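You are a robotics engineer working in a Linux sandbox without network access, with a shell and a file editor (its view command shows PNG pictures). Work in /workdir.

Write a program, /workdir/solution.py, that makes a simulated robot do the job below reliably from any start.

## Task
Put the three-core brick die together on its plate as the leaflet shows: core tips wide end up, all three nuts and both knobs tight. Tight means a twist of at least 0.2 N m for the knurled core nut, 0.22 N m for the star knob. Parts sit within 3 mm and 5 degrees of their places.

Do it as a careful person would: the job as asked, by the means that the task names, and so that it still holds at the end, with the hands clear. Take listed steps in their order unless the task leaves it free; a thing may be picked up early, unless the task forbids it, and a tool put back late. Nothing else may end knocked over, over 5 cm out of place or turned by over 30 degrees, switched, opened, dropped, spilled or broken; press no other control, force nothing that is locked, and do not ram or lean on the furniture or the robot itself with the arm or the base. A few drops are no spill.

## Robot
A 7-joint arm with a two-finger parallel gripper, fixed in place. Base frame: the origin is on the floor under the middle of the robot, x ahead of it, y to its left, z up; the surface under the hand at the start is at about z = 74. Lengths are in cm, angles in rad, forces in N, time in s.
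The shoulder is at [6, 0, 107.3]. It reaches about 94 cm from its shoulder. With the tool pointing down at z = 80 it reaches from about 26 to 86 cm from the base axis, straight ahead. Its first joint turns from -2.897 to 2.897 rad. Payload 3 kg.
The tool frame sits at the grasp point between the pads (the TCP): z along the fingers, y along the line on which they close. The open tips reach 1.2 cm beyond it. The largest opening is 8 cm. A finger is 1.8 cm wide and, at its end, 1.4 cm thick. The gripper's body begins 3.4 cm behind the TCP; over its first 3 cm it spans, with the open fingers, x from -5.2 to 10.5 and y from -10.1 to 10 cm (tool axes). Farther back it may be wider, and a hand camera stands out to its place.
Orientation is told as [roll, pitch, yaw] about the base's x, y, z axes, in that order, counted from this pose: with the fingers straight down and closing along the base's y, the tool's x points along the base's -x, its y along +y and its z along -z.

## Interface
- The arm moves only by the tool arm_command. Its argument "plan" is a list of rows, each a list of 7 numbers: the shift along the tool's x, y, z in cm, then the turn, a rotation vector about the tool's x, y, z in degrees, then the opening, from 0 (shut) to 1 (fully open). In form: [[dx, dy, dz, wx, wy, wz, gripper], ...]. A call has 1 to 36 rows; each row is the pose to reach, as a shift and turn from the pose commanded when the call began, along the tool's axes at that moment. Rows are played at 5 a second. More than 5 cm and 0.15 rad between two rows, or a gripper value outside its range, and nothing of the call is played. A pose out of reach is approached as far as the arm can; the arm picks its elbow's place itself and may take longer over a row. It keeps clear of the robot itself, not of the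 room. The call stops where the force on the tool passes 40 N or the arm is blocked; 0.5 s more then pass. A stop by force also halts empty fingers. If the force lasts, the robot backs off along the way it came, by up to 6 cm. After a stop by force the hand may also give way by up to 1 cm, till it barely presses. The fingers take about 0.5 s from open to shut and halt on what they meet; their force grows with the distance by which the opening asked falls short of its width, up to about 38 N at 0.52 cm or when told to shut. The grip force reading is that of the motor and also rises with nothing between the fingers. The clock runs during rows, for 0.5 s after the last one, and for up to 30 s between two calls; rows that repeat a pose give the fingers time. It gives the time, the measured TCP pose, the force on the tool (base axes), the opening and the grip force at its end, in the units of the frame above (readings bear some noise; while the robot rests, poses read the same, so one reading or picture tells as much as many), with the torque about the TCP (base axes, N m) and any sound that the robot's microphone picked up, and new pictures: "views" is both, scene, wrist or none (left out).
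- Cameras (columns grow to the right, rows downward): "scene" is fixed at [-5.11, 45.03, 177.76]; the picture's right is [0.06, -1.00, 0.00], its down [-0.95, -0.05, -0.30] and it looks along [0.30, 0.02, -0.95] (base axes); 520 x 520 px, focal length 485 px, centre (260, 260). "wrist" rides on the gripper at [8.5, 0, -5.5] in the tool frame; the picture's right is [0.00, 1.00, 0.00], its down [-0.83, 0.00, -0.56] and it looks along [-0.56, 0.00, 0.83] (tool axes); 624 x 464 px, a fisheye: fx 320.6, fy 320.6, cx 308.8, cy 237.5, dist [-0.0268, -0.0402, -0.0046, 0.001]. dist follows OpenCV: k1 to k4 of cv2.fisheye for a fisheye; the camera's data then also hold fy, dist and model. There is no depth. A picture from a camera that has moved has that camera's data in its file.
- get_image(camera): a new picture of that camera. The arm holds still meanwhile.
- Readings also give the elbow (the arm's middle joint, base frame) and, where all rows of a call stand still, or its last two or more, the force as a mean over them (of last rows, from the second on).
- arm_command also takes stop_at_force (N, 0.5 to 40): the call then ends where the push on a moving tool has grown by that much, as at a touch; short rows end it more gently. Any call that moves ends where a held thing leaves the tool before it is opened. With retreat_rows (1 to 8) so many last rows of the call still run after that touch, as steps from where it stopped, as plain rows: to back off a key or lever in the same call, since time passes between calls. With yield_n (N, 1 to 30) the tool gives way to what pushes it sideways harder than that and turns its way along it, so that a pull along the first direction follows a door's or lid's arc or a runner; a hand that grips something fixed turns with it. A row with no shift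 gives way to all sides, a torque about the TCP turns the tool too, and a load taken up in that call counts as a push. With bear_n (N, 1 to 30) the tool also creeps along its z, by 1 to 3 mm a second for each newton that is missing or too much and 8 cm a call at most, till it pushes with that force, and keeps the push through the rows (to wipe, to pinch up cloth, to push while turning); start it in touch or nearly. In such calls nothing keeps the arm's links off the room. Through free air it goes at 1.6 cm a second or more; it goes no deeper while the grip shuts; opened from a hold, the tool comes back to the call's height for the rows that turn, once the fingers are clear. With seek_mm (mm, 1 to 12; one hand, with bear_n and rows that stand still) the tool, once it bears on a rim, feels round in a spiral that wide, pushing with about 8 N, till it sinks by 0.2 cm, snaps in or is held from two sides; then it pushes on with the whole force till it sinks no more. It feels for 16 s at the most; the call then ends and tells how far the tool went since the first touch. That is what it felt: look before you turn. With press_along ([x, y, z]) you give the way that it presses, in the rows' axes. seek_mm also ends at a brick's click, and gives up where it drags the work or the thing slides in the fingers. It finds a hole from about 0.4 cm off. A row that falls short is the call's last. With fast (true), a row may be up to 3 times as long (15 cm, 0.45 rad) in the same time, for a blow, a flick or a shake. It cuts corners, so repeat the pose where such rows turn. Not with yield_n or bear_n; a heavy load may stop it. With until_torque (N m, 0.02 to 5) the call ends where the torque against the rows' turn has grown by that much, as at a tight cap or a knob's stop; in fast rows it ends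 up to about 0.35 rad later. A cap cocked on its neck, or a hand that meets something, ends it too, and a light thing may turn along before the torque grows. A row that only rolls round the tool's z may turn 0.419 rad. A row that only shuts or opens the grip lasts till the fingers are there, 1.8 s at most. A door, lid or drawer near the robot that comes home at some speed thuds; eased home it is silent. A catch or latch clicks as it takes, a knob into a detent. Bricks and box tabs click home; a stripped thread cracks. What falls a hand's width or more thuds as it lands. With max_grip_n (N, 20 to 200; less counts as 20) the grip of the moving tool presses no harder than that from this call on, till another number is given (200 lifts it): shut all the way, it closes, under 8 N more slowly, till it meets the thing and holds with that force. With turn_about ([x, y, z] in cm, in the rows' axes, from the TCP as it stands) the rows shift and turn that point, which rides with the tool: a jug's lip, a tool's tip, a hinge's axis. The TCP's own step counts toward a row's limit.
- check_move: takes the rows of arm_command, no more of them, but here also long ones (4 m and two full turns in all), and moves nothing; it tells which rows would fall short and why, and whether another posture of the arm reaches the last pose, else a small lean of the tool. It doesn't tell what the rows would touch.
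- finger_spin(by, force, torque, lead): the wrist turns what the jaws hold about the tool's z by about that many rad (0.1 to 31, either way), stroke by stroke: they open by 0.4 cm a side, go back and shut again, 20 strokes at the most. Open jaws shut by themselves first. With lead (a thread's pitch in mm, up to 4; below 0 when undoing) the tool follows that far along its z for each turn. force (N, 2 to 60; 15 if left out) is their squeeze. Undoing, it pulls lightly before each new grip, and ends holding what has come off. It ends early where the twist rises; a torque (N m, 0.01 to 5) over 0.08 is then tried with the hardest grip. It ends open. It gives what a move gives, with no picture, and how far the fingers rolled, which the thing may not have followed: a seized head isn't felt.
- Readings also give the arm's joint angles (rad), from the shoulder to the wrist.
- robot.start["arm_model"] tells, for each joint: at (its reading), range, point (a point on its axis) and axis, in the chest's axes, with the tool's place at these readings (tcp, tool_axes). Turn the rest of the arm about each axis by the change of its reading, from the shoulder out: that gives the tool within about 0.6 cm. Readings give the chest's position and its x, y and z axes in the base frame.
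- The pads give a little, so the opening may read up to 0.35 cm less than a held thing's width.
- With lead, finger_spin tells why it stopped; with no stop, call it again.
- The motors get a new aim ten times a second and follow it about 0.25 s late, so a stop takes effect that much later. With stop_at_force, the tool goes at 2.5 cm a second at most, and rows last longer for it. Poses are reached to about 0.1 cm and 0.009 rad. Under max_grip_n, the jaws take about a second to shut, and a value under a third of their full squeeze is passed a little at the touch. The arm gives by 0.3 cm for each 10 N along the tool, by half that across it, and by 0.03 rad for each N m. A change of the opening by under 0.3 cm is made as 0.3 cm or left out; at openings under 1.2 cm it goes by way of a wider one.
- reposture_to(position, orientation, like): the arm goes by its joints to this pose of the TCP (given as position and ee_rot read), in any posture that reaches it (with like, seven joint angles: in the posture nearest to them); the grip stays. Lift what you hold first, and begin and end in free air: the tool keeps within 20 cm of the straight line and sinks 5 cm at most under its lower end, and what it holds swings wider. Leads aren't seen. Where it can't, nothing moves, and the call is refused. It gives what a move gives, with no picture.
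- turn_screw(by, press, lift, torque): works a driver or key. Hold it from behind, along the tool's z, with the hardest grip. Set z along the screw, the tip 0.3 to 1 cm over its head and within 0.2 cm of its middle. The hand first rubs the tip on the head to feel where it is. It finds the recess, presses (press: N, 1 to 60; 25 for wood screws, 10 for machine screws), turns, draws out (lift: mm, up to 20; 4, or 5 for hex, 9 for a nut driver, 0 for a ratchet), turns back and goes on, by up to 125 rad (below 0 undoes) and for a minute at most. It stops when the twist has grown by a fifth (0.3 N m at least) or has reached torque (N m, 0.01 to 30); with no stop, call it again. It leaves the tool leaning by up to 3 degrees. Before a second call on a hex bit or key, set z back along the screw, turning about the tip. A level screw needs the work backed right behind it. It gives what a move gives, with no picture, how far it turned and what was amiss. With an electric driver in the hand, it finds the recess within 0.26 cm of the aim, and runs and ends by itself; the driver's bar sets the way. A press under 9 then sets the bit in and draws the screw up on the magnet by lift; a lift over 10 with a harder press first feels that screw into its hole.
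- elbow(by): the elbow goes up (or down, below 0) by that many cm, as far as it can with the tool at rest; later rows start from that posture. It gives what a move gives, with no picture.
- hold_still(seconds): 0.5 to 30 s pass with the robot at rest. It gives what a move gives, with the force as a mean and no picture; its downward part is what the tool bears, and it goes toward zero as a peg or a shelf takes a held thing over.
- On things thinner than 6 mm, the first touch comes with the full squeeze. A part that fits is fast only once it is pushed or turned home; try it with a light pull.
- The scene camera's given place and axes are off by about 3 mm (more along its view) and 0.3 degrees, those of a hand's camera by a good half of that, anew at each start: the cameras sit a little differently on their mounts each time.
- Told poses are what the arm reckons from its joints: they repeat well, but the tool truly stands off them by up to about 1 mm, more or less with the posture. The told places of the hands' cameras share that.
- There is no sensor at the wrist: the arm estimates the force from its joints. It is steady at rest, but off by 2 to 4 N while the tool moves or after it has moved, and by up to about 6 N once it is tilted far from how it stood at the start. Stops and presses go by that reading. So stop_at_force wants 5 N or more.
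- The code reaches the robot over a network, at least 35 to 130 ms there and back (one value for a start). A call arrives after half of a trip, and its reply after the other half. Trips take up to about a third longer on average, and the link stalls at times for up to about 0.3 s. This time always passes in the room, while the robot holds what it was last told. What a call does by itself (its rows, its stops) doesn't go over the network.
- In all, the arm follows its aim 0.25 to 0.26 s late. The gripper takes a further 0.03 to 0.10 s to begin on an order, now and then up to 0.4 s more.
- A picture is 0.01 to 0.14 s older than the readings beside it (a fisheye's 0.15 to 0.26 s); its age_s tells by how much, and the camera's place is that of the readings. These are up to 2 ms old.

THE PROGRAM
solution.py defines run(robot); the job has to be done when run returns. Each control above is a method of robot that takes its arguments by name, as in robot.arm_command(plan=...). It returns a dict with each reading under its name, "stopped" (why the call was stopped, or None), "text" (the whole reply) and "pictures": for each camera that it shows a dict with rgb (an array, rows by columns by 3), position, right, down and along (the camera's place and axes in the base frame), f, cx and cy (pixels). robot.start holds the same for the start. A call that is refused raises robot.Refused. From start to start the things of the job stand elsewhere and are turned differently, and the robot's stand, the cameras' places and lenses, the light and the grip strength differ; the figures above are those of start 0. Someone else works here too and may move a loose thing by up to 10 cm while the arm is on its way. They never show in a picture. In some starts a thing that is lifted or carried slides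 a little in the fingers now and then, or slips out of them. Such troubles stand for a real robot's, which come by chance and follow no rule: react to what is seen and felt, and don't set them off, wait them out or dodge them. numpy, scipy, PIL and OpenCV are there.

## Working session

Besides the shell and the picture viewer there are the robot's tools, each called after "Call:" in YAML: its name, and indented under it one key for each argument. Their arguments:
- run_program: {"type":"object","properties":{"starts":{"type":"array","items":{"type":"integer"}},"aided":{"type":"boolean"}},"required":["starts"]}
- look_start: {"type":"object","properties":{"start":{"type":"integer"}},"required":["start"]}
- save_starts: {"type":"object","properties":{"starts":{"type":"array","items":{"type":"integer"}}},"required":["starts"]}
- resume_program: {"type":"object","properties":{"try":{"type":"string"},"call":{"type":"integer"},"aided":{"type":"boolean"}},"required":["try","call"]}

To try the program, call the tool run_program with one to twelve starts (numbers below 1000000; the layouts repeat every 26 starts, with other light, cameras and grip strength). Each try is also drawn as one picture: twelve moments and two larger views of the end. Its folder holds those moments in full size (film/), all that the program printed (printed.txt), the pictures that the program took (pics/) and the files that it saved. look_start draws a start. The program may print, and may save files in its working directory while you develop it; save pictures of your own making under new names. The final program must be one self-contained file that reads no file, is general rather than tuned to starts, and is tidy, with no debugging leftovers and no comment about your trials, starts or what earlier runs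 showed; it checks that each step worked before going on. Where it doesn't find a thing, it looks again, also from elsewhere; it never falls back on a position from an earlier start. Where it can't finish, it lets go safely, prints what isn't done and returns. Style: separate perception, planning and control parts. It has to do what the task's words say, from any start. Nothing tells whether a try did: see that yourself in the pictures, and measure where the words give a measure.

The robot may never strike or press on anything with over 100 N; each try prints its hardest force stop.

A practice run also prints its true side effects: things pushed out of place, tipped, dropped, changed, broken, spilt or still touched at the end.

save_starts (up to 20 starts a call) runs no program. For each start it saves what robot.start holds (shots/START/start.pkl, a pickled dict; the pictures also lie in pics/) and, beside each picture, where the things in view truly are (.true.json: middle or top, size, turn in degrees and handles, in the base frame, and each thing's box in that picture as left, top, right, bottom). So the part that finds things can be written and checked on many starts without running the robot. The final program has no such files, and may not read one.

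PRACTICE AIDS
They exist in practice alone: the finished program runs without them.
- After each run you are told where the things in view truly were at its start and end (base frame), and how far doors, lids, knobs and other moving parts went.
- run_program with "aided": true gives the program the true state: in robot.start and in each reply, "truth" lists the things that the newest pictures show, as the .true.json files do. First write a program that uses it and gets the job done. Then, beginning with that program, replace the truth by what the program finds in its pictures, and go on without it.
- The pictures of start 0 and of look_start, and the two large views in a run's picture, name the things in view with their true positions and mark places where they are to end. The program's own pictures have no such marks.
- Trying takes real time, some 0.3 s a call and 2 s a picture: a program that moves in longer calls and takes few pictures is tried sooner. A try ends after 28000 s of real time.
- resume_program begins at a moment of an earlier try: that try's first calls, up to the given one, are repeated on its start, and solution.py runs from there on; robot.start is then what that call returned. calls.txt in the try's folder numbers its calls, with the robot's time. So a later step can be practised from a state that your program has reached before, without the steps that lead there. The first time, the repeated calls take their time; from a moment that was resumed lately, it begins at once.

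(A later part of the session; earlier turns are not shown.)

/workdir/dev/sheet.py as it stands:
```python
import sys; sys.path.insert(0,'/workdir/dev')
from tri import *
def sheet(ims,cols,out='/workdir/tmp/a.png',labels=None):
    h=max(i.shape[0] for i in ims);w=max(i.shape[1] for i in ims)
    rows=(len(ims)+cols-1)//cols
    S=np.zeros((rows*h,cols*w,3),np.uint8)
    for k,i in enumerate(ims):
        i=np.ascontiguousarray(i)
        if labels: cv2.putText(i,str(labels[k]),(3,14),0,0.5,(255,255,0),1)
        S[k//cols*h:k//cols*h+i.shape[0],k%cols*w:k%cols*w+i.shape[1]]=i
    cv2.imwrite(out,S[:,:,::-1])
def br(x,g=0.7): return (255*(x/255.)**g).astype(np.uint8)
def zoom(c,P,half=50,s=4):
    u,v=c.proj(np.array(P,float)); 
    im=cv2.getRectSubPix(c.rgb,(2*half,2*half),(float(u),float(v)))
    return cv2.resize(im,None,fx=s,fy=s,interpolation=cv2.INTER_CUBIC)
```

View /workdir/tmp/a.png

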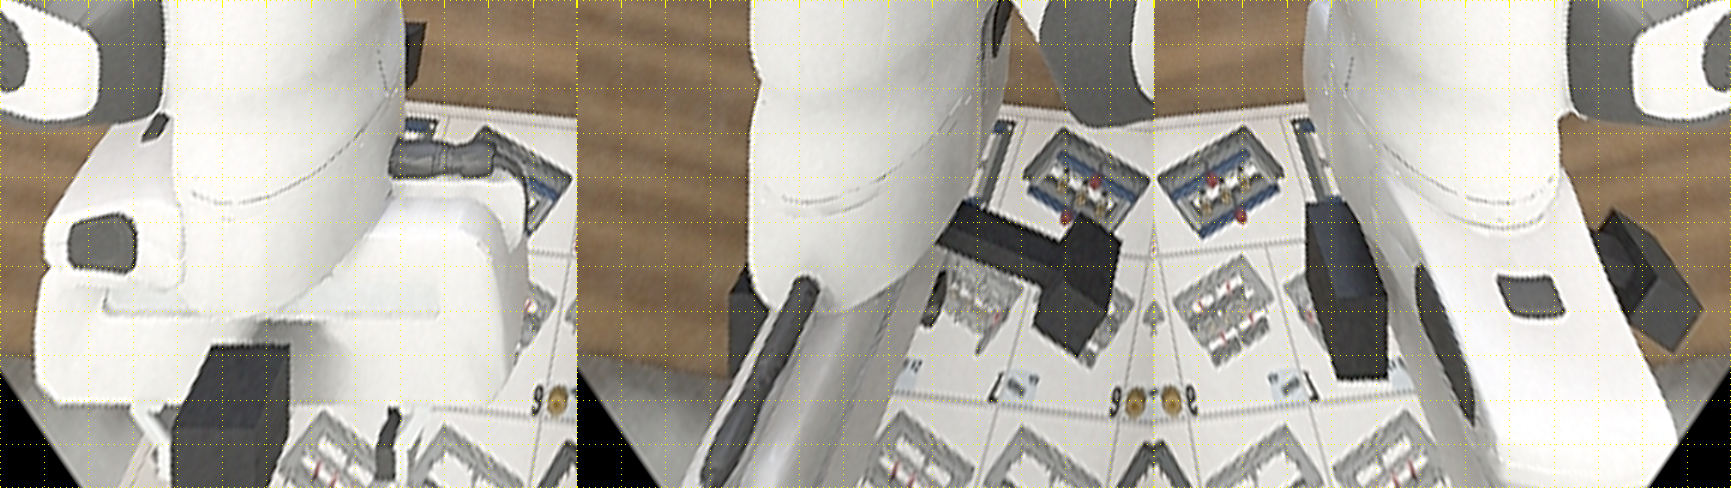

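```bash
cd /workdir && ls . src dev runs && cat src/10_head.py src/20_shapes.py src/25_kit.py
```

```text
.:
dev
pics
runs
shots
solution.py
src
start0
tmp

dev:
base.py
cam.py
dbg.py
dims.py
exp1.py
exp2.py
exp3.py
exp3b.py
exp4.py
sheet.py
t_detect.py
tri.py

runs:
003_start0
004_start0
005_start0
006_start3

src:
10_head.py
20_shapes.py
25_kit.py
30_vision.py
35_search.py
"""Assembles the three-core brick die in the order of its leaflet.

Perception fits edge models of the plate and the parts to the pictures, planning
chooses parts, grips and paths, and control moves the arm and checks each step.
Lengths are in cm, angles in rad, forces in N; a pose is a 4 x 4 matrix.
"""
import math
from dataclasses import dataclass, field

import cv2
import numpy as np
from scipy.spatial.transform import Rotation

# =============================================================================
# Poses
# =============================================================================

TOOL_DOWN = np.diag([-1.0, 1.0, -1.0])


def pose(position=(0, 0, 0), rotation=None):
    matrix = np.eye(4)
    matrix[:3, 3] = position
    if rotation is not None:
        matrix[:3, :3] = rotation
    return matrix


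def turn(vector):
    return Rotation.from_rotvec(vector).as_matrix()


def flat_pose(x, y, z, yaw=0.0):
    return pose((x, y, z), turn((0, 0, yaw)))


def hand_pose(position, yaw, lean=0.0):
    """The tool pointing down, its camera facing along yaw, its fingers leaning back by lean."""
    return pose(position, turn((0, 0, yaw)) @ turn((0, lean, 0)) @ TOOL_DOWN)


def from_twist(twist):
    return pose(twist[:3], turn(twist[3:]))


def to_twist(matrix):
    return np.r_[matrix[:3, 3], Rotation.from_matrix(matrix[:3, :3]).as_rotvec()]


def inverse(matrix):
    rotation = matrix[:3, :3].T
    return pose(-rotation @ matrix[:3, 3], rotation)


def apply(matrix, points):
    return np.asarray(points, float) @ matrix[:3, :3].T + matrix[:3, 3]


def shifted(matrix, shift):
    return pose(shift) @ matrix


def yaw_of(matrix):
    return math.atan2(matrix[1, 0], matrix[0, 0])


def hand_yaw(matrix):
    return math.atan2(-matrix[0, 1], matrix[1, 1])


def heading(yaw):
    return np.array([math.cos(yaw), math.sin(yaw), 0.0])


def wrap(angle, period=2 * math.pi):
    return (angle + period / 2) % period - period / 2


def unit(vectors):
    return vectors / (np.linalg.norm(vectors, axis=-1, keepdims=True) + 1e-12)


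# =============================================================================
# The kit: each part has its origin in the middle of its underside, x along it
# =============================================================================

TABLE_Z = 74.0
PLATE_HEIGHT = 2.2
NOTCH_DEPTH = 1.3
WALL_X, WALL_Y = 13.6, 6.9
CORE_PITCH = 7.2
ROD_TOP = 6.2
DOWEL_HEIGHT = 1.4
CORNER_PIN_HEIGHT = 3.9
LINER_X, DOWEL_SPAN = 6.675, 4.0
STUD_HEIGHT = 5.0


class Shape:
    """A rigid thing: sharp edges to look for, and convex solids that hide what lies behind."""

    def __init__(self):
        self.points = np.zeros((0, 3))
        self.tangents = np.zeros((0, 3))
        self.groups = np.zeros(0, int)
        self.cones = []
        self.solids = []

    def add_edge(self, points, tangents):
        group = self.groups.max(initial=-1) + 1
        self.points = np.vstack([self.points, points])
        self.tangents = np.vstack([self.tangents, unit(np.broadcast_to(tangents, points.shape))])
        self.groups = np.r_[self.groups, np.full(len(points), group)]

    def add_line(self, start, end):
        start, end = np.array(start, float), np.array(end, float)
        length = np.linalg.norm(end - start)
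        count = int(np.clip(length / 0.25, 5, 12 + length * 1.5))
        share = np.linspace(0.15, length - 0.15, count)[:, None] / length
        self.add_edge(start + share * (end - start), end - start)

    def add_outline(self, corners, z):
        for start, end in zip(corners, corners[1:] + corners[:1]):
            self.add_line((*start, z), (*end, z))

    def add_ring(self, x, y, z, radius, lobes=0, depth=0.0):
        count = int(12 + 16 * radius)
        angle = np.arange(count) * 2 * math.pi / count

        def rim(a):
            r = radius + depth * np.cos(lobes * a)
            return np.c_[x + r * np.cos(a), y + r * np.sin(a), np.full(count, z)]

        self.add_edge(rim(angle), rim(angle + 0.01) - rim(angle - 0.01))

    def add_block(self, low, high, edges=True):
        (x0, y0, z0), (x1, y1, z1) = low, high
        self.solids.append(np.c_[np.vstack([np.eye(3), -np.eye(3)]), [x1, y1, z1, -x0, -y0, -z0]])
        if edges:
            corners = [(x0, y0), (x1, y0), (x1, y1), (x0, y1)]
            self.add_outline(corners, z1)
            self.add_outline(corners, z0)
            for corner in corners:
                self.add_line((*corner, z0), (*corner, z1))

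    def add_cone(self, x, y, z0, z1, r0, r1=None, outline=True):
        r1 = r0 if r1 is None else r1
        angle = np.arange(10) * math.pi / 5
        slope = (r1 - r0) / (z1 - z0)
        normals = np.c_[np.cos(angle), np.sin(angle), np.full(10, -slope)]
        sides = np.c_[normals, normals @ (x, y, z0) + 0.95 * r0] / math.hypot(1, slope)
        self.solids.append(np.vstack([sides, (0, 0, 1, z1), (0, 0, -1, -z0)]))
        if outline:
            self.cones.append((x, y, z0, z1, r0, r1))

    def add_pin(self, x, y, z0, z1, radius, tip_radius):
        self.add_cone(x, y, z0, z1 - 0.15, radius)
        if tip_radius > 0.2:
            self.add_ring(x, y, z1, tip_radius)

    def edges_from(self, eye):
        """The sharp edges, and the outlines of the round faces as seen from eye."""
        points, tangents, groups = [self.points], [self.tangents], [self.groups]
        for x, y, z0, z1, r0, r1 in self.cones:
            radius_at_eye = r0 + (r1 - r0) * (eye[2] - z0) / (z1 - z0)
            ratio = radius_at_eye / (math.hypot(eye[0] - x, eye[1] - y) + 1e-9)
            if abs(ratio) > 0.95:
                continue
            share = np.linspace(0.15, 0.85, int(3 + 1.5 * (z1 - z0)))[:, None]
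            for side in (-1, 1):
                out = heading(math.atan2(eye[1] - y, eye[0] - x) + side * math.acos(ratio))
                start, end = (x, y, z0) + r0 * out, (x, y, z1) + r1 * out
                points.append(start + share * (end - start))
                tangents.append(np.tile(unit(end - start), (len(share), 1)))
                groups.append(np.full(len(share), groups[-1].max() + 1))
        return np.vstack(points), np.vstack(tangents), np.concatenate(groups)

    def hides(self, eye, points, margin):
        """Which points lie behind this shape, grown by margin, as seen from eye."""
        hidden = np.zeros(len(points), bool)
        rays = points - eye
        for planes in self.solids:
            room = planes[:, 3] + margin - planes[:, :3] @ eye
            rate = rays @ planes[:, :3].T
            rate[np.abs(rate) < 1e-9] = 1e-9
            crossing = room / rate
            enter = np.where(rate < 0, crossing, 0.0).max(axis=1).clip(0)
            leave = np.where(rate > 0, crossing, 1.0).min(axis=1).clip(max=1)
            hidden |= enter < leave
        return hidden


def plate_shape():
    shape, top = Shape(), PLATE_HEIGHT
    floor = top - NOTCH_DEPTH
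    outer = [(-17, -9), (17, -9), (17, 9), (-17, 9)]
    half = [(12.7, -6), (12.7, -0.87), (14.57, -0.87), (14.57, 0.87), (12.7, 0.87), (12.7, 6)]
    shape.add_outline(outer, top)
    shape.add_outline(half + [(-x, -y) for x, y in half], top)
    for s in (-1, 1):
        def block(x0, x1, y0, y1, z0, z1, edges=False):
            corners = np.array([(s * x0, s * y0, z0), (s * x1, s * y1, z1)])
            shape.add_block(corners.min(axis=0), corners.max(axis=0), edges)

        block(-17, 17, 6, 9, 0, top)
        block(12.7, 17, 0.87, 9, 0, top)
        block(12.7, 17, -9, -0.87, 0, top)
        block(14.57, 17, -9, 9, 0, top)
        block(12.7, 17, -9, 9, 0, floor)
        block(-0.63, 0.63, 6.03, 7.77, top, top + 2.9, edges=True)
        shape.add_pin(0, s * WALL_Y, top + 2.9, top + STUD_HEIGHT, 0.4, 0.3)
        for t in (-1, 1):
            shape.add_ring(t * 15.7, s * 7.5, top, 0.5)
            shape.add_pin(t * WALL_X, s * WALL_Y, top, top + CORNER_PIN_HEIGHT, 0.29, 0.15)
            for x in (LINER_X - DOWEL_SPAN, LINER_X + DOWEL_SPAN):
                shape.add_pin(t * x, s * WALL_Y, top, top + DOWEL_HEIGHT, 0.29, 0.15)
    return shape


def bar_shape(length, width, height, holes=(), rods=()):
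    shape = Shape()
    shape.add_block((-length / 2, -width / 2, 0), (length / 2, width / 2, height))
    for x, radius in holes:
        shape.add_ring(x, 0, height, radius)
        shape.add_ring(x, 0, 0, radius)
    for x in rods:
        shape.add_pin(x, 0, height, ROD_TOP, 0.4, 0.3)
    return shape


def round_shape(profile, bore, lobes=0, depth=0.0):
    """A turned part with a bore, from its (height, radius) profile."""
    shape = Shape()
    for z, radius in (profile[-1], profile[0]):
        shape.add_ring(0, 0, z, radius, lobes, depth)
        shape.add_ring(0, 0, z, bore)
    for (z0, r0), (z1, r1) in zip(profile, profile[1:]):
        shape.add_cone(0, 0, z0, z1, r0 - depth, r1 - depth, outline=not lobes)
    return shape


def hand_shape(opening):
    """The fingers and the gripper's body in the tool frame."""
    shape, gap = Shape(), opening / 2
    shape.add_block((-3.0, -10, -9), (2.2, 10, -3.4), edges=False)
    for s in (-1, 1):
        for y0, y1, z0, z1, x in ((0, 1.45, -0.9, 1.0, 0.9), (0.9, 2.1, -2.2, -0.9, 1.0),
                                  (0.9, 2.7, -3.4, -1.6, 1.05)):
            ys = sorted((s * (gap + y0), s * (gap + y1)))
            shape.add_block((-x, ys[0], z0), (x, ys[1], z1), edges=False)
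    return shape


@dataclass(eq=False)
class Kind:
    """One sort of part: its model, its body's size, and how it is gripped."""
    name: str
    shape: Shape
    colour: str
    size: tuple
    period: float = math.pi
    grip_z: float = 0.0
    grip_width: float = 0.0

    @property
    def round(self):
        return self.size[0] == self.size[1]


PLATE = Kind("plate", plate_shape(), "grey", (34, 18, PLATE_HEIGHT))
BRIDGE = Kind("core bridge", bar_shape(29, 1.6, 1.2, rods=(-CORE_PITCH, 0, CORE_PITCH)),
              "grey", (29, 1.6, 1.2), grip_z=4.4, grip_width=0.8)
SLEEVE = Kind("core sleeve", round_shape([(0, 0.9), (1.8, 0.9)], 0.44),
              "black", (1.8, 1.8, 1.8), period=0, grip_z=1.75, grip_width=1.8)
TIP = Kind("core tip", round_shape([(0, 1.08), (1.0, 1.7), (2.2, 1.7)], 0.44),
           "grey", (3.4, 3.4, 2.2), period=0, grip_z=1.9, grip_width=3.4)
NUT = Kind("core nut", round_shape([(0, 1.32), (1.3, 1.32)], 0.42),
           "brass", (2.7, 2.7, 1.3), period=0, grip_z=1.35, grip_width=2.7)
SHORT_LINER = Kind("short liner", bar_shape(11.9, 1.8, 3, [(-DOWEL_SPAN, 0.35), (DOWEL_SPAN, 0.35)]),
                   "grey", (11.9, 1.8, 3), grip_z=2.7, grip_width=1.8)
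LONG_LINER = Kind("long liner", bar_shape(15.6, 1.8, 3, [(-WALL_Y, 0.35), (WALL_Y, 0.35)]),
                  "grey", (15.6, 1.8, 3), grip_z=2.7, grip_width=1.8)
CLAMP = Kind("clamp bar", bar_shape(29, 1.8, 1, [(-WALL_X, 0.35), (0, 0.45), (WALL_X, 0.35)]),
             "blue", (29, 1.8, 1), grip_z=1.35, grip_width=1.8)
KNOB = Kind("star knob", round_shape([(0, 1.66), (1.5, 1.66)], 0.42, lobes=6, depth=0.13),
            "red", (3.4, 3.4, 1.5), period=math.pi / 3, grip_z=1.4, grip_width=3.3)
PARTS = (BRIDGE, SLEEVE, TIP, NUT, SHORT_LINER, LONG_LINER, CLAMP, KNOB)
```

```bash
cd /workdir && cat src/30_vision.py src/35_search.py
```

```text
# =============================================================================
# Perception: pictures and edge fitting
# =============================================================================

CAMERA_MOUNT = pose((8.505, 0.0, -5.375), turn((0, -0.5978, 0)) @ turn((0, 0, math.pi / 2)))
FISHEYE_LIMIT = 1.0


class View:
    """A picture with its camera; for the wrist camera also the tool that carries it."""

    def __init__(self, picture, opening=None, mount_error=None):
        self.rgb = picture["rgb"]
        self.focal = np.array([picture["f"], picture.get("fy", picture["f"])])
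        self.centre = np.array([picture["cx"], picture["cy"]])
        self.dist = picture.get("dist")
        axes = np.array([picture["right"], picture["down"], picture["along"]], float).T
        self.told = pose(picture["position"], Rotation.from_matrix(axes).as_matrix())
        self.tool = None if opening is None else self.told @ inverse(CAMERA_MOUNT)
        self.hand = [] if opening is None else [(hand_shape(opening), self.tool)]
        self.image = cv2.GaussianBlur(self.rgb.astype(np.float32), (0, 0), 0.6)
        self.correct(np.zeros(6) if mount_error is None else mount_error)

    def correct(self, mount_error):
        self.pose = self.told @ from_twist(mount_error)
        self.eye = self.pose[:3, 3]

    def _stretch(self, angle):
        square = angle * angle
        k = self.dist
        return 1 + square * (k[0] + square * (k[1] + square * (k[2] + square * k[3])))

    def project(self, points):
        local = (np.asarray(points, float) - self.eye) @ self.pose[:3, :3]
        if self.dist is None:
            scale = 1 / np.maximum(local[..., 2], 1e-3)
        else:
            radius = np.hypot(local[..., 0], local[..., 1]) + 1e-9
            angle = np.arctan2(radius, local[..., 2]).clip(max=1.3)
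            scale = angle * self._stretch(angle) / radius
        return local[..., :2] * scale[..., None] * self.focal + self.centre

    def rays(self, pixels):
        plane = (np.asarray(pixels, float) - self.centre) / self.focal
        radius = np.linalg.norm(plane, axis=-1, keepdims=True) + 1e-9
        if self.dist is None:
            angle = np.arctan(radius)
        else:
            angle = radius
            for _ in range(12):
                angle = (radius / self._stretch(angle)).clip(max=1.3)
        local = np.concatenate([plane / radius * np.sin(angle), np.cos(angle)], axis=-1)
        return local @ self.pose[:3, :3].T

    def in_frame(self, pixels, border=4):
        size = np.array(self.rgb.shape[1::-1])
        inside = ((pixels > border) & (pixels < size - 1 - border)).all(axis=-1)
        if self.dist is not None:
            radius = np.linalg.norm(pixels - self.centre, axis=-1)
            inside &= radius < FISHEYE_LIMIT * self._stretch(FISHEYE_LIMIT) * self.focal[0] - border
        return inside

    def sees(self, points, others=(), margin=0.1):
        """Which points are in the picture and behind neither the hand nor the other things."""
        seen = self.in_frame(self.project(points))
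        for shape, place in [*self.hand, *others]:
            back = inverse(place)
            seen[seen] = ~shape.hides(apply(back, self.eye), apply(back, points[seen]), margin)
        return seen

    def sample(self, pixels, image=None):
        pixels = np.asarray(pixels, np.float32)
        rows = pixels.reshape(-1, pixels.shape[-2], 2)
        image = self.image if image is None else image
        values = cv2.remap(image, rows, None, cv2.INTER_LINEAR, borderMode=cv2.BORDER_REPLICATE)
        return values.reshape(pixels.shape[:-1] + image.shape[2:])


@dataclass
class Edges:
    """Model edge points in one view, with the picture's edges that were found beside them."""
    view: View
    local: np.ndarray
    groups: np.ndarray
    pixels: np.ndarray
    normals: np.ndarray
    offsets: np.ndarray = None
    strength: np.ndarray = None

    def misses(self, place):
        """The distances in pixels to the found edges, and their slopes by the points' shifts."""
        world = apply(place, self.local)
        pixels = self.view.project(world)
        slopes = [((self.view.project(world + 0.01 * axis) - pixels) * self.normals).sum(1) / 0.01
                  for axis in np.eye(3)]
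        return ((pixels - self.pixels) * self.normals).sum(1) - self.offsets, np.array(slopes).T


def visible_edges(view, shape, place, others=()):
    eye = apply(inverse(place), view.eye)
    local, tangents, groups = shape.edges_from(eye)
    world = apply(place, local)
    pixels = view.project(world)
    along = (view.project(apply(place, local + 0.01 * tangents)) - pixels) / 0.01
    scale = view.focal[0] / np.linalg.norm(world - view.eye, axis=1)
    keep = (np.linalg.norm(along, axis=1) > 0.25 * scale) & ~shape.hides(eye, local, -0.02)
    keep[keep] = view.sees(world[keep], others)
    along = unit(along[keep])
    return Edges(view, local[keep], groups[keep], pixels[keep], np.c_[-along[:, 1], along[:, 0]])


def match_edges(view, shape, place, others, reach):
    """Looks across each visible model edge for the nearest clear step in colour."""
    edges = visible_edges(view, shape, place, others)
    if not len(edges.local):
        edges.offsets = edges.strength = np.zeros(0)
        return edges
    steps = np.arange(-reach - 1.5, reach + 1.75, 0.5)
    across = edges.pixels[:, None] + steps[:, None] * edges.normals[:, None]
    along = edges.normals[:, None, ::-1] * (1, -1)
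    profile = sum(view.sample(across + k * along) for k in (-1, 0, 1)) / 3
    slope = np.linalg.norm(profile[:, 2:] - profile[:, :-2], axis=2)
    before, here, after = slope[:, :-2], slope[:, 1:-1], slope[:, 2:]
    contrast = here / (profile[:, 2:-2].mean(axis=2) + 40)
    closeness = np.exp(-0.5 * (steps[2:-2] / (0.7 * reach)) ** 2)
    merit = np.sqrt(contrast.clip(max=0.4)) * closeness * ((here >= before) & (here > after))
    pick = np.arange(len(merit)), merit.argmax(axis=1)
    curve = (2 * here - before - after)[pick].clip(1e-6)
    edges.offsets = steps[2:-2][pick[1]] + (0.25 * (after - before)[pick] / curve).clip(-0.25, 0.25)
    edges.strength = ((contrast[pick] - 0.03) / 0.07).clip(0, 1) * (merit[pick] > 0)
    return edges


def robust_weights(edges, misses, reach):
    return edges.strength / (1 + (misses / (0.25 * reach)) ** 2) ** 2


def by_twist(slopes, points, frame):
    """Turns slopes by point shifts into slopes by a twist of frame that carries the points."""
    return np.c_[slopes @ frame[:3, :3], np.cross(points - frame[:3, 3], slopes) @ frame[:3, :3]]


@dataclass
class Fit:
    """A fitted pose, the share of its visible edges that was found, and its uncertainty."""
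    pose: np.ndarray
    support: float
    count: int
    spread: np.ndarray
    edges: list


def fit_pose(views, shape, start, freedom, others=(), reaches=(8, 5, 3, 2, 2), frame=None):
    """Fits a pose to the views. freedom says how far it may go along and about each axis."""
    frame = start if frame is None else frame
    inner = inverse(frame) @ start
    prior = np.diag(1 / np.maximum(freedom, 1e-5) ** 2)
    twist = np.zeros(6)
    for reach in reaches:
        place = frame @ from_twist(twist) @ inner
        matches = [match_edges(view, shape, place, others, reach) for view in views]
        for _ in range(3):
            moved = frame @ from_twist(twist)
            normal, pull = prior.copy(), -prior @ twist
            for edges in matches:
                misses, slopes = edges.misses(moved @ inner)
                rows = by_twist(slopes, apply(moved @ inner, edges.local), moved)
                weighted = rows.T * robust_weights(edges, misses, reach)
                normal += weighted @ rows
                pull -= weighted @ misses
            twist += np.linalg.solve(normal, pull)
    place = frame @ from_twist(twist) @ inner
    matches = [match_edges(view, shape, place, others, 2) for view in views]
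    found = np.concatenate([edges.strength * (np.abs(edges.offsets) < 1.0) for edges in matches])
    support = float(found.mean()) if len(found) else 0.0
    return Fit(place, support, len(found), np.sqrt(np.diag(np.linalg.inv(normal))), matches)


def calibrate_mount(views, shape, place, others=()):
    """Finds how the wrist camera sits on its mount from views of one thing at several headings."""
    freedom = np.array([2, 2, 0.05, 0.001, 0.001, 0.1, 0.2, 0.2, 0.2, 0.004, 0.004, 0.004])
    prior = np.diag(10 / freedom ** 2)
    state = np.zeros(12)
    for reach in (8, 6, 4, 3, 2, 2):
        current = place @ from_twist(state[:6])
        matches = [match_edges(view, shape, current, others, reach) for view in views]
        for _ in range(3):
            current = place @ from_twist(state[:6])
            normal, pull = prior.copy(), -prior @ state
            for edges in matches:
                misses, slopes = edges.misses(current)
                world = apply(current, edges.local)
                rows = np.c_[by_twist(slopes, world, current),
                             -by_twist(slopes, world, edges.view.pose)]
                weighted = rows.T * robust_weights(edges, misses, reach)
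                normal += weighted @ rows
                pull -= weighted @ misses
            state += np.linalg.solve(normal, pull)
            for view in views:
                view.correct(state[6:])
    return state[6:], place @ from_twist(state[:6])


# =============================================================================
# Perception: finding things
# =============================================================================

@dataclass(eq=False)
class Thing:
    kind: Kind
    pose: np.ndarray
    score: float = 0.0

    @property
    def place(self):
        return self.pose[:3, 3]

    @property
    def model(self):
        return self.kind.shape, self.pose


def ramp(values, zero, one):
    return ((values - zero) / (one - zero)).clip(0, 1).astype(np.float32)


def colour_maps(view):
    """How well each pixel fits each colour of the kit, judged against the wooden table."""
    logs = np.log(view.image + 4)
    warm, red = logs[..., 0] - logs[..., 2], logs[..., 0] - logs[..., 1]
    wood = (warm > 0.4) & (warm < 1.0) & (red > 0.13) & (red < 0.45)
    if wood.any():
        warm, red = warm - np.median(warm[wood]), red - np.median(red[wood])
    light = logs.mean(axis=2)
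    around = cv2.medianBlur(view.image.mean(axis=2).astype(np.uint8), 31)
    relative = light - np.log(around + 4.0)
    yellow = warm - 2.2 * red
    grey = ramp(warm, -0.12, -0.34) * ramp(warm, -1.0, -0.8) * ramp(red, 0.1, 0.0)
    return {
        "grey": grey * ramp(yellow, 0.35, 0.2),
        "black": np.maximum(grey * ramp(relative, 0.5, 0.2), ramp(relative, -0.2, -0.5)),
        "blue": ramp(warm, -0.7, -0.95),
        "red": ramp(red, 0.15, 0.3),
        "brass": ramp(yellow, 0.1, 0.25) * ramp(red, 0.2, 0.1),
    }


def probes(kind):
    """Points on a thing's top, and groups of points just outside it."""
    length, width = kind.size[0] / 2, kind.size[1] / 2
    if kind is PLATE:
        xs, ys = np.linspace(-1, 1, 9), np.linspace(-1, 1, 5)

        def frame(x, y):
            return [[(x * t, s * y) for t in xs] for s in (-1, 1)] + \
                   [[(s * x, y * t) for t in ys] for s in (-1, 1)]

        inside = sum(frame(16.0, 8.1) + frame(13.6, 6.8), [])
        return np.array(inside), [np.array(group) for group in frame(18, 10) + frame(11.2, 4.4)]
    if kind.round:
        circle = np.array([heading(k * math.pi / 6)[:2] for k in range(12)])
        inside = np.vstack([circle * (width - 0.3), circle[::2] * (width / 2 + 0.1)])
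        return inside, np.split(circle * (width + 0.45), 4)
    xs = np.linspace(0.4 - length, length - 0.4, 9)
    inside = np.array([(x, s * (width - 0.4)) for x in xs for s in (-1, 1)])
    sides = [np.array([(x, s * (width + 0.6)) for x in xs]) for s in (-1, 1)]
    ends = [np.array([(s * (length + d), 0) for d in (0.6, 1.0)]) for s in (-1, 1)]
    return inside, sides + ends


def colour_peaks(view, likeness, kind, floor, centre, radius, limit):
    """The places and headings at which a thing's outline best matches the colours."""
    step = 0.2 if kind.round else 0.6 if kind is PLATE else 0.35
    inside, outside = probes(kind)
    pad = int((math.hypot(*kind.size[:2]) / 2 + 2) / step)
    half = int(radius / step)
    axis = np.arange(-half - pad, half + pad + 1) * step
    xs, ys = np.meshgrid(centre[0] + axis, centre[1] + axis, indexing="ij")

    def plane(z):
        pixels = view.project(np.stack([xs, ys, np.full_like(xs, z)], axis=-1))
        values = np.where(view.in_frame(pixels), view.sample(pixels, likeness), np.float32(0.3))
        return cv2.GaussianBlur(values, (0, 0), 0.5)

    def at(values, point, spin):
        i, j = np.round(spin @ point / step).astype(int) + pad
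        return values[i:i + 2 * half + 1, j:j + 2 * half + 1]

    top, bottom = plane(floor + kind.size[2]), plane(floor)
    body, beside = 0.75 * top + 0.25 * bottom, np.minimum(top, bottom)
    best = np.full((2 * half + 1,) * 2, -1, np.float32)
    yaws = np.zeros_like(best)
    for yaw in [0] if kind.round else np.arange(0, math.pi, 1.6 * step / kind.size[0]):
        spin = turn((0, 0, yaw))[:2, :2]
        groups = [sum(at(beside, p, spin) for p in group) / len(group) for group in outside]
        score = sum(at(body, p, spin) for p in inside) / len(inside)
        score -= 0.7 * sum(groups) / len(groups) + 0.3 * np.maximum.reduce(groups)
        yaws[score > best] = yaw
        best = np.maximum(best, score)
    window = np.ones((int(1.2 / step) | 1,) * 2, np.uint8)
    peaks = np.argwhere((best >= cv2.dilate(best, window)) & (best > 0.3))
    peaks = sorted(map(tuple, peaks), key=lambda peak: -best[peak])
    things = []
    for i, j in peaks:
        place = flat_pose(xs[i + pad, j + pad], ys[i + pad, j + pad], floor, yaws[i, j])
        thing = Thing(kind, place, float(best[i, j]))
        if len(things) < limit and not any(overlap(thing, other) for other in things):
            things.append(thing)
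    return things


def overlap(first, second):
    """Whether the middle of either thing lies within the other."""
    for a, b in ((first, second), (second, first)):
        local = np.abs(apply(inverse(a.pose), b.place)[:2])
        if (local < np.array(a.kind.size[:2]) / 2 + 0.3).all():
            if a.kind is not PLATE or b.kind is PLATE or (local > (12.7, 6)).any():
                return True
    return False


def refine(views, thing, others=(), slack=0.6):
    """Fits a thing that lies flat to the views, starting from several nearby poses."""
    kind = thing.kind
    view = views[-1]
    scale = view.focal[0] / np.linalg.norm(thing.place - view.eye)
    reach = float(np.clip(0.8 * slack * scale, 2, 10))
    starts = [(0, 0, 0)]
    if kind is KNOB:
        starts += [(0, 0, -0.35), (0, 0, 0.35)]
    elif slack > 0.3:
        starts += [(0, -slack, 0), (0, slack, 0)]
        starts += [(-slack, 0, 0), (slack, 0, 0)] if kind.round else []
    freedom = np.array([slack, slack, 0.03, 0, 0, 0.2 * bool(kind.period)])
    reaches = (reach, max(2, 0.6 * reach), max(2, 0.35 * reach), 2)
    fits = [fit_pose(views, kind.shape, thing.pose @ flat_pose(x, y, 0, yaw), freedom, others, reaches)
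            for x, y, yaw in starts]
    return max(fits, key=lambda fit: fit.support)


def detect(view, kinds, centre, radius, others=(), floor=TABLE_Z):
    """The things of these kinds that stand within radius of centre, best first."""
    colours = colour_maps(view)
    found = []
    for kind in kinds:
        for thing in colour_peaks(view, colours[kind.colour], kind, floor, centre, radius, 8):
            fit = refine([view], thing, others)
            if fit.count >= 15:
                found.append(Thing(kind, fit.pose, thing.score * fit.support))
                found[-1].dbg = (thing.score, fit.support)
    kept = []
    for thing in sorted(found, key=lambda thing: -thing.score):
        if thing.score > 0.2 and not any(overlap(thing, other) for other in kept):
            kept.append(thing)
    return kept
```

```bash
cd /workdir && cat dev/dbg.py dev/exp3.py dev/exp3b.py dev/t_detect.py
```

```text
import sys,glob,pickle,json,os
sys.path.insert(0,'/workdir/dev')
from sheet import sheet, br
_src=''.join(open(f).read() for f in sorted(glob.glob('/workdir/src/[0-9]*.py')))
exec(compile(_src,'sol','exec'),globals())
np.set_printoptions(precision=3,suppress=True,linewidth=170)
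def ld(f,err=None):
    z=pickle.load(open(f,'rb')); return View(z['reply']['pictures']['wrist'],z['last']['gripper_width'],err)
def overlay(view,matches,s=2,box=None,g=0.7):
    im=cv2.resize(br(view.rgb,g),None,fx=s,fy=s,interpolation=cv2.INTER_CUBIC)
    for e in matches:
        if e.view is not view: continue
        for k,p in enumerate(e.pixels):
            ok=e.offsets is None or (abs(e.offsets[k])<1 and e.strength[k]>0.5)
            q=np.round(((p+.5)*s-.5)*16).astype(int)
            cv2.circle(im,tuple(int(v) for v in q),16,(0,255,0) if ok else (255,0,255),-1,cv2.LINE_AA,4)
    if box is not None:
        x0,y0,x1,y1=[int(max(0,v)*s) for v in box]; im=im[y0:y1,x0:x1]
    return im
def crop(view,matches,P,half=60,s=3,g=0.7):
    u,v=view.project(np.array(P,float)); u=min(max(u,half),view.rgb.shape[1]-half); v=min(max(v,half),view.rgb.shape[0]-half)
    return overlay(view,matches,s,(int(u)-half,int(v)-half,int(u)+half,int(v)+half),g)
import pickle
np.set_printoptions(precision=3, suppress=True, linewidth=170)
SH = dict(bridge=bar_shape(29, 1.6, 1.2, rods=(-7.2, 0, 7.2)), sleeve=round_shape([(0, .9), (1.8, .9)], .44),
          tip=round_shape([(0, 1.08), (1.0, 1.7), (2.2, 1.7)], .44), nut=round_shape([(0, 1.32), (1.3, 1.32)], .42),
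          knob=round_shape([(0, 1.66), (1.5, 1.66)], .42, 6, .13), short=bar_shape(11.9, 1.8, 3, [(-4, .35), (4, .35)]),
          long=bar_shape(15.6, 1.8, 3, [(-6.9, .35), (6.9, .35)]), clamp=bar_shape(29, 1.8, 1, [(-13.6, .35), (0, .45), (13.6, .35)]))
PL = plate_shape()
class A:
    def __init__(s, robot):
        s.r = robot; s.rep = robot.start; s.g = 1.0; s.err = np.zeros(6); s.n = 0
    @property
    def tool(s):
        return pose(s.rep['position'], Rotation.from_euler('xyz', s.rep['ee_rot']).as_matrix() @ TOOL_DOWN)
    def rel(s, tws, hold=0, step=3.0, **kw):
        rows = []; prev = np.zeros(6)
        for tw in tws:
            d = tw - prev; n = max(1, math.ceil(max(np.linalg.norm(d[:3]) / step, np.linalg.norm(d[3:]) / 0.13)))
            rows += [prev + d * k / n for k in range(1, n + 1)]; prev = tw
        rows += [prev] * hold
        s.rep = s.r.arm_command(plan=[[*map(float, r[:3]), *map(float, np.degrees(r[3:])), float(s.g)] for r in rows], **kw)
        if s.rep['stopped']: print('   stopped:', s.rep['stopped'])
        return s.rep
    def go(s, *Ts, **kw):
        return s.rel([to_twist(inverse(s.tool) @ T) for T in Ts], **kw)
    def up(s, dz, **kw):
        return s.go(shifted(s.tool, (0, 0, dz)), **kw)
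    def grip(s, w, **kw):
        s.g = w / 8; return s.rel([np.zeros(6)], **kw)
    def look(s, name=''):
        r = s.r.get_image(camera='wrist'); s.n += 1
        pickle.dump({'reply': r, 'last': s.rep, 'err': s.err}, open(f'{s.n:03d}_{name}.pkl', 'wb'))
        return View(r['pictures']['wrist'], s.rep['gripper_width'], s.err)
    def say(s, t):
        r = s.rep; print(t, r['time'], r['position'], r['ee_rot'], 'F', r['ft_force'], 'T', r['torque'], 'w', r['gripper_width'], r['gripper_force'], {k: v for k, v in r.items() if k not in ('time', 'position', 'ee_rot', 'ft_force', 'torque', 'gripper_width', 'gripper_force', 'text', 'joint angles', 'elbow', 'chest position', 'chest axes', 'pictures', 'truth', 'stopped') and 'joints allow' not in k})
K = [1, 1, 1, 100, 100, 100]
def calib(a, P):
    V = []
    for yaw in (-45, 15, 75, 135):
        y = math.radians(yaw); a.go(hand_pose(P[:3, 3] + heading(y) * 4 + (0, 0, 17), y), hold=2); V.append(a.look('cal'))
    a.err, P = calibrate_mount(V, PL, P); print('mount', a.err, to_twist(P)); return P
def pick(a, kind, T, yaw, gz, width, others=(), turnfree=0.1):
    sh = SH[kind]
    a.g = min(1, (width + 2.5) / 8)
    a.go(hand_pose(np.r_[a.tool[:2, 3], 87], hand_yaw(a.tool)), hand_pose(T[:3, 3] + heading(yaw) * 3 + (0, 0, 12), yaw), hand_pose(T[:3, 3] + heading(yaw) * 3 + (0, 0, gz + 5), yaw), hold=2)
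    v = a.look(kind + '_hover'); f = fit_pose([v], sh, T, [1, 1, .05, 0, 0, turnfree], reaches=(12, 8, 5, 3, 2)); print(kind, 'hover', to_twist(f.pose), f.support)
    if turnfree: yaw += wrap(yaw_of(f.pose) - yaw_of(T))
    T = f.pose; G = hand_pose(T[:3, 3] + (0, 0, gz), yaw)
    a.go(shifted(G, (0, 0, 3)), shifted(G, (0, 0, 1.5))); a.go(G, stop_at_force=8, hold=2); a.say('  at part'); print('  miss', to_twist(inverse(G) @ a.tool) * K)
    v2 = a.look(kind + '_at'); f = fit_pose([v, v2], sh, T, [1, 1, .1, 0, 0, turnfree]); print('  both', to_twist(inverse(T) @ f.pose) * K, f.support)
    H = inverse(v2.tool) @ f.pose; print('  hand', to_twist(H @ pose(rotation=TOOL_DOWN)) * K)
    a.grip(0, hold=2); a.say('  shut')
    a.up(87 - a.tool[2, 3], hold=2); a.say('  lifted')
    v = a.look(kind + '_lift'); f = fit_pose([v], sh, v.tool @ H, [.2, .2, .2, .03, .03, .03], frame=v.tool); H2 = inverse(v.tool) @ f.pose
    print('  inhand', to_twist(H2 @ pose(rotation=TOOL_DOWN)) * K, f.support, f.spread * K)
    return H, H2
def hover(a, kind, H, P, seat, dz, others):
    sh = SH[kind]
    G = shifted(P @ seat, (0, 0, dz)) @ inverse(H)
    a.go(hand_pose(np.r_[G[:2, 3], 87], hand_yaw(G)), G, hold=2)
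    for k in range(3):
        v = a.look(kind + '_seat'); held = [(sh, v.tool @ H)]
        fp = fit_pose([v], PL, P, [.3, .3, .2, .003, .003, .01], held + others)
        fh = fit_pose([v], sh, v.tool @ H, [.02, .1, .02, .01, .01, .03 if kind in ('bridge', 'short', 'long', 'clamp') else 0], frame=v.tool, reaches=(4, 3, 2, 2))
        want = shifted(fp.pose @ seat, (0, 0, dz)); off = to_twist(inverse(want) @ fh.pose)
        print('  plate', to_twist(inverse(P) @ fp.pose) * K, round(fp.support, 2), 'held', to_twist(inverse(v.tool @ H) @ fh.pose) * K, round(fh.support, 2), 'off', off * K)
        if k == 2: break
        d = want[:3, 3] - fh.pose[:3, 3]; dy = -off[5] if kind in ('bridge', 'short', 'long', 'clamp') else 0
        tgt = pose(v.tool[:3, 3] + d, turn((0, 0, dy)) @ v.tool[:3, :3])
        a.rel([to_twist(inverse(v.tool) @ tgt)], hold=2)
    return fh.pose[2, 3] - a.tool[2, 3] - (fp.pose @ seat)[2, 3]
def run(robot):
    a = A(robot)
    P = calib(a, flat_pose(38, 52.1, 74, math.radians(-45)))
    a.go(hand_pose(P[:3, 3] + (0, 0, 14), 0.8), hold=2)
    for i, d in ((0, .03), (0, .03), (0, .03), (0, -.09), (1, .03), (1, .03), (1, -.06), (5, .002), (5, .002), (5, .002), (5, -.006), (0, 0), (0, 0)):
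        T0 = a.tool; tw = np.zeros(6); tw[i] = d; a.rel([tw], hold=2); print('step', i, d, to_twist(inverse(T0) @ a.tool) * K)
    H, H2 = pick(a, 'bridge', flat_pose(29.5, 43.1, 74, math.radians(-46)), math.radians(44), 4.6, 0.8)
    seat = flat_pose(0, 0, 1.0)
    z = hover(a, 'bridge', H2, P, seat, 1.7, [])
    a.up(-2.0, stop_at_force=8); a.say('down'); print('left', a.tool[2, 3] + z)
    a.look('bridge_in'); a.grip(3); a.up(5, hold=2); a.look('bridge_done')
    B = P @ seat
    for kind, xy, z0, gz, w in (('sleeve', (58.6, 54.0), 2.2, 1.75, 1.8), ('tip', (56, 37.8), 4.0, 1.9, 3.4), ('nut', (40.8, 27.3), 6.2, 1.35, 2.7)):
        H, H2 = pick(a, kind, flat_pose(*xy, 74), math.radians(45), gz, w, turnfree=0)
        seat = flat_pose(7.2, 0, z0, math.radians(45))
        z = hover(a, kind, H, P, seat, 7.2 - z0 + 0.5, [(SH['bridge'], B)])
        a.up(-(7.2 - z0 + 0.8), stop_at_force=6); a.say('down'); print('left', a.tool[2, 3] + z)
        a.look(kind + '_in')
        if kind == 'nut':
            for k in range(4):
                a.rep = robot.finger_spin(by=12, force=20, torque=0.3, lead=1.25); a.say('spin'); print('left', a.tool[2, 3] + z)
                a.look('spin')
            print(a.rep['text'])
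        a.grip(w + 1.5); a.up(6, hold=2); a.look(kind + '_done')
import sys,time; sys.path.insert(0,'/workdir/dev')
from dbg import *
NM={'knurled core nut':'core nut'}
out={}
for i in [int(a) for a in sys.argv[1:]] or range(26):
    s=pickle.load(open(f'shots/{i}/start.pkl','rb'))
    v=View(s['pictures']['scene']); t=time.time()
    d=v.rays(v.centre); c=v.eye+d*(74-v.eye[2])/d[2]
    pl=detect(v,[PLATE],c,30)
    th=detect(v,PARTS,c,58,[p.model for p in pl[:1]])
    tr=json.load(open(f'shots/{i}/pics/000_scene.true.json'))['things']
    msg=[];errs=[]
    for t_ in tr:
        n=NM.get(t_['name'],t_['name']); m=[x for x in th if x.kind.name==n and np.linalg.norm(x.place[:2]-t_['centre'][:2])<1.5]
        if m: m[0].ok=1; errs.append((np.linalg.norm(m[0].place[:2]-t_['centre'][:2]),m[0].score))
        else: msg.append('-'+n)
    ex=[(x.kind.name,round(x.score,2)) for x in th if not hasattr(x,'ok') and x.kind not in (KNOB,NUT)]
    print(i,f'{time.time()-t:.1f}s','plate',[(round(p.score,2),(p.place[:2]-c[:2]).round(0).tolist()) for p in pl],'maxerr %.2f minscore %.2f'%(max(e[0] for e in errs),min(e[1] for e in errs)),'nuts',sum(x.kind is NUT for x in th),'knobs',sum(x.kind is KNOB for x in th),*msg,ex)
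    out[i]=[(x.kind.name,x.pose,x.score) for x in pl+th]
pickle.dump(out,open('tmp/det.pkl','wb'))
```

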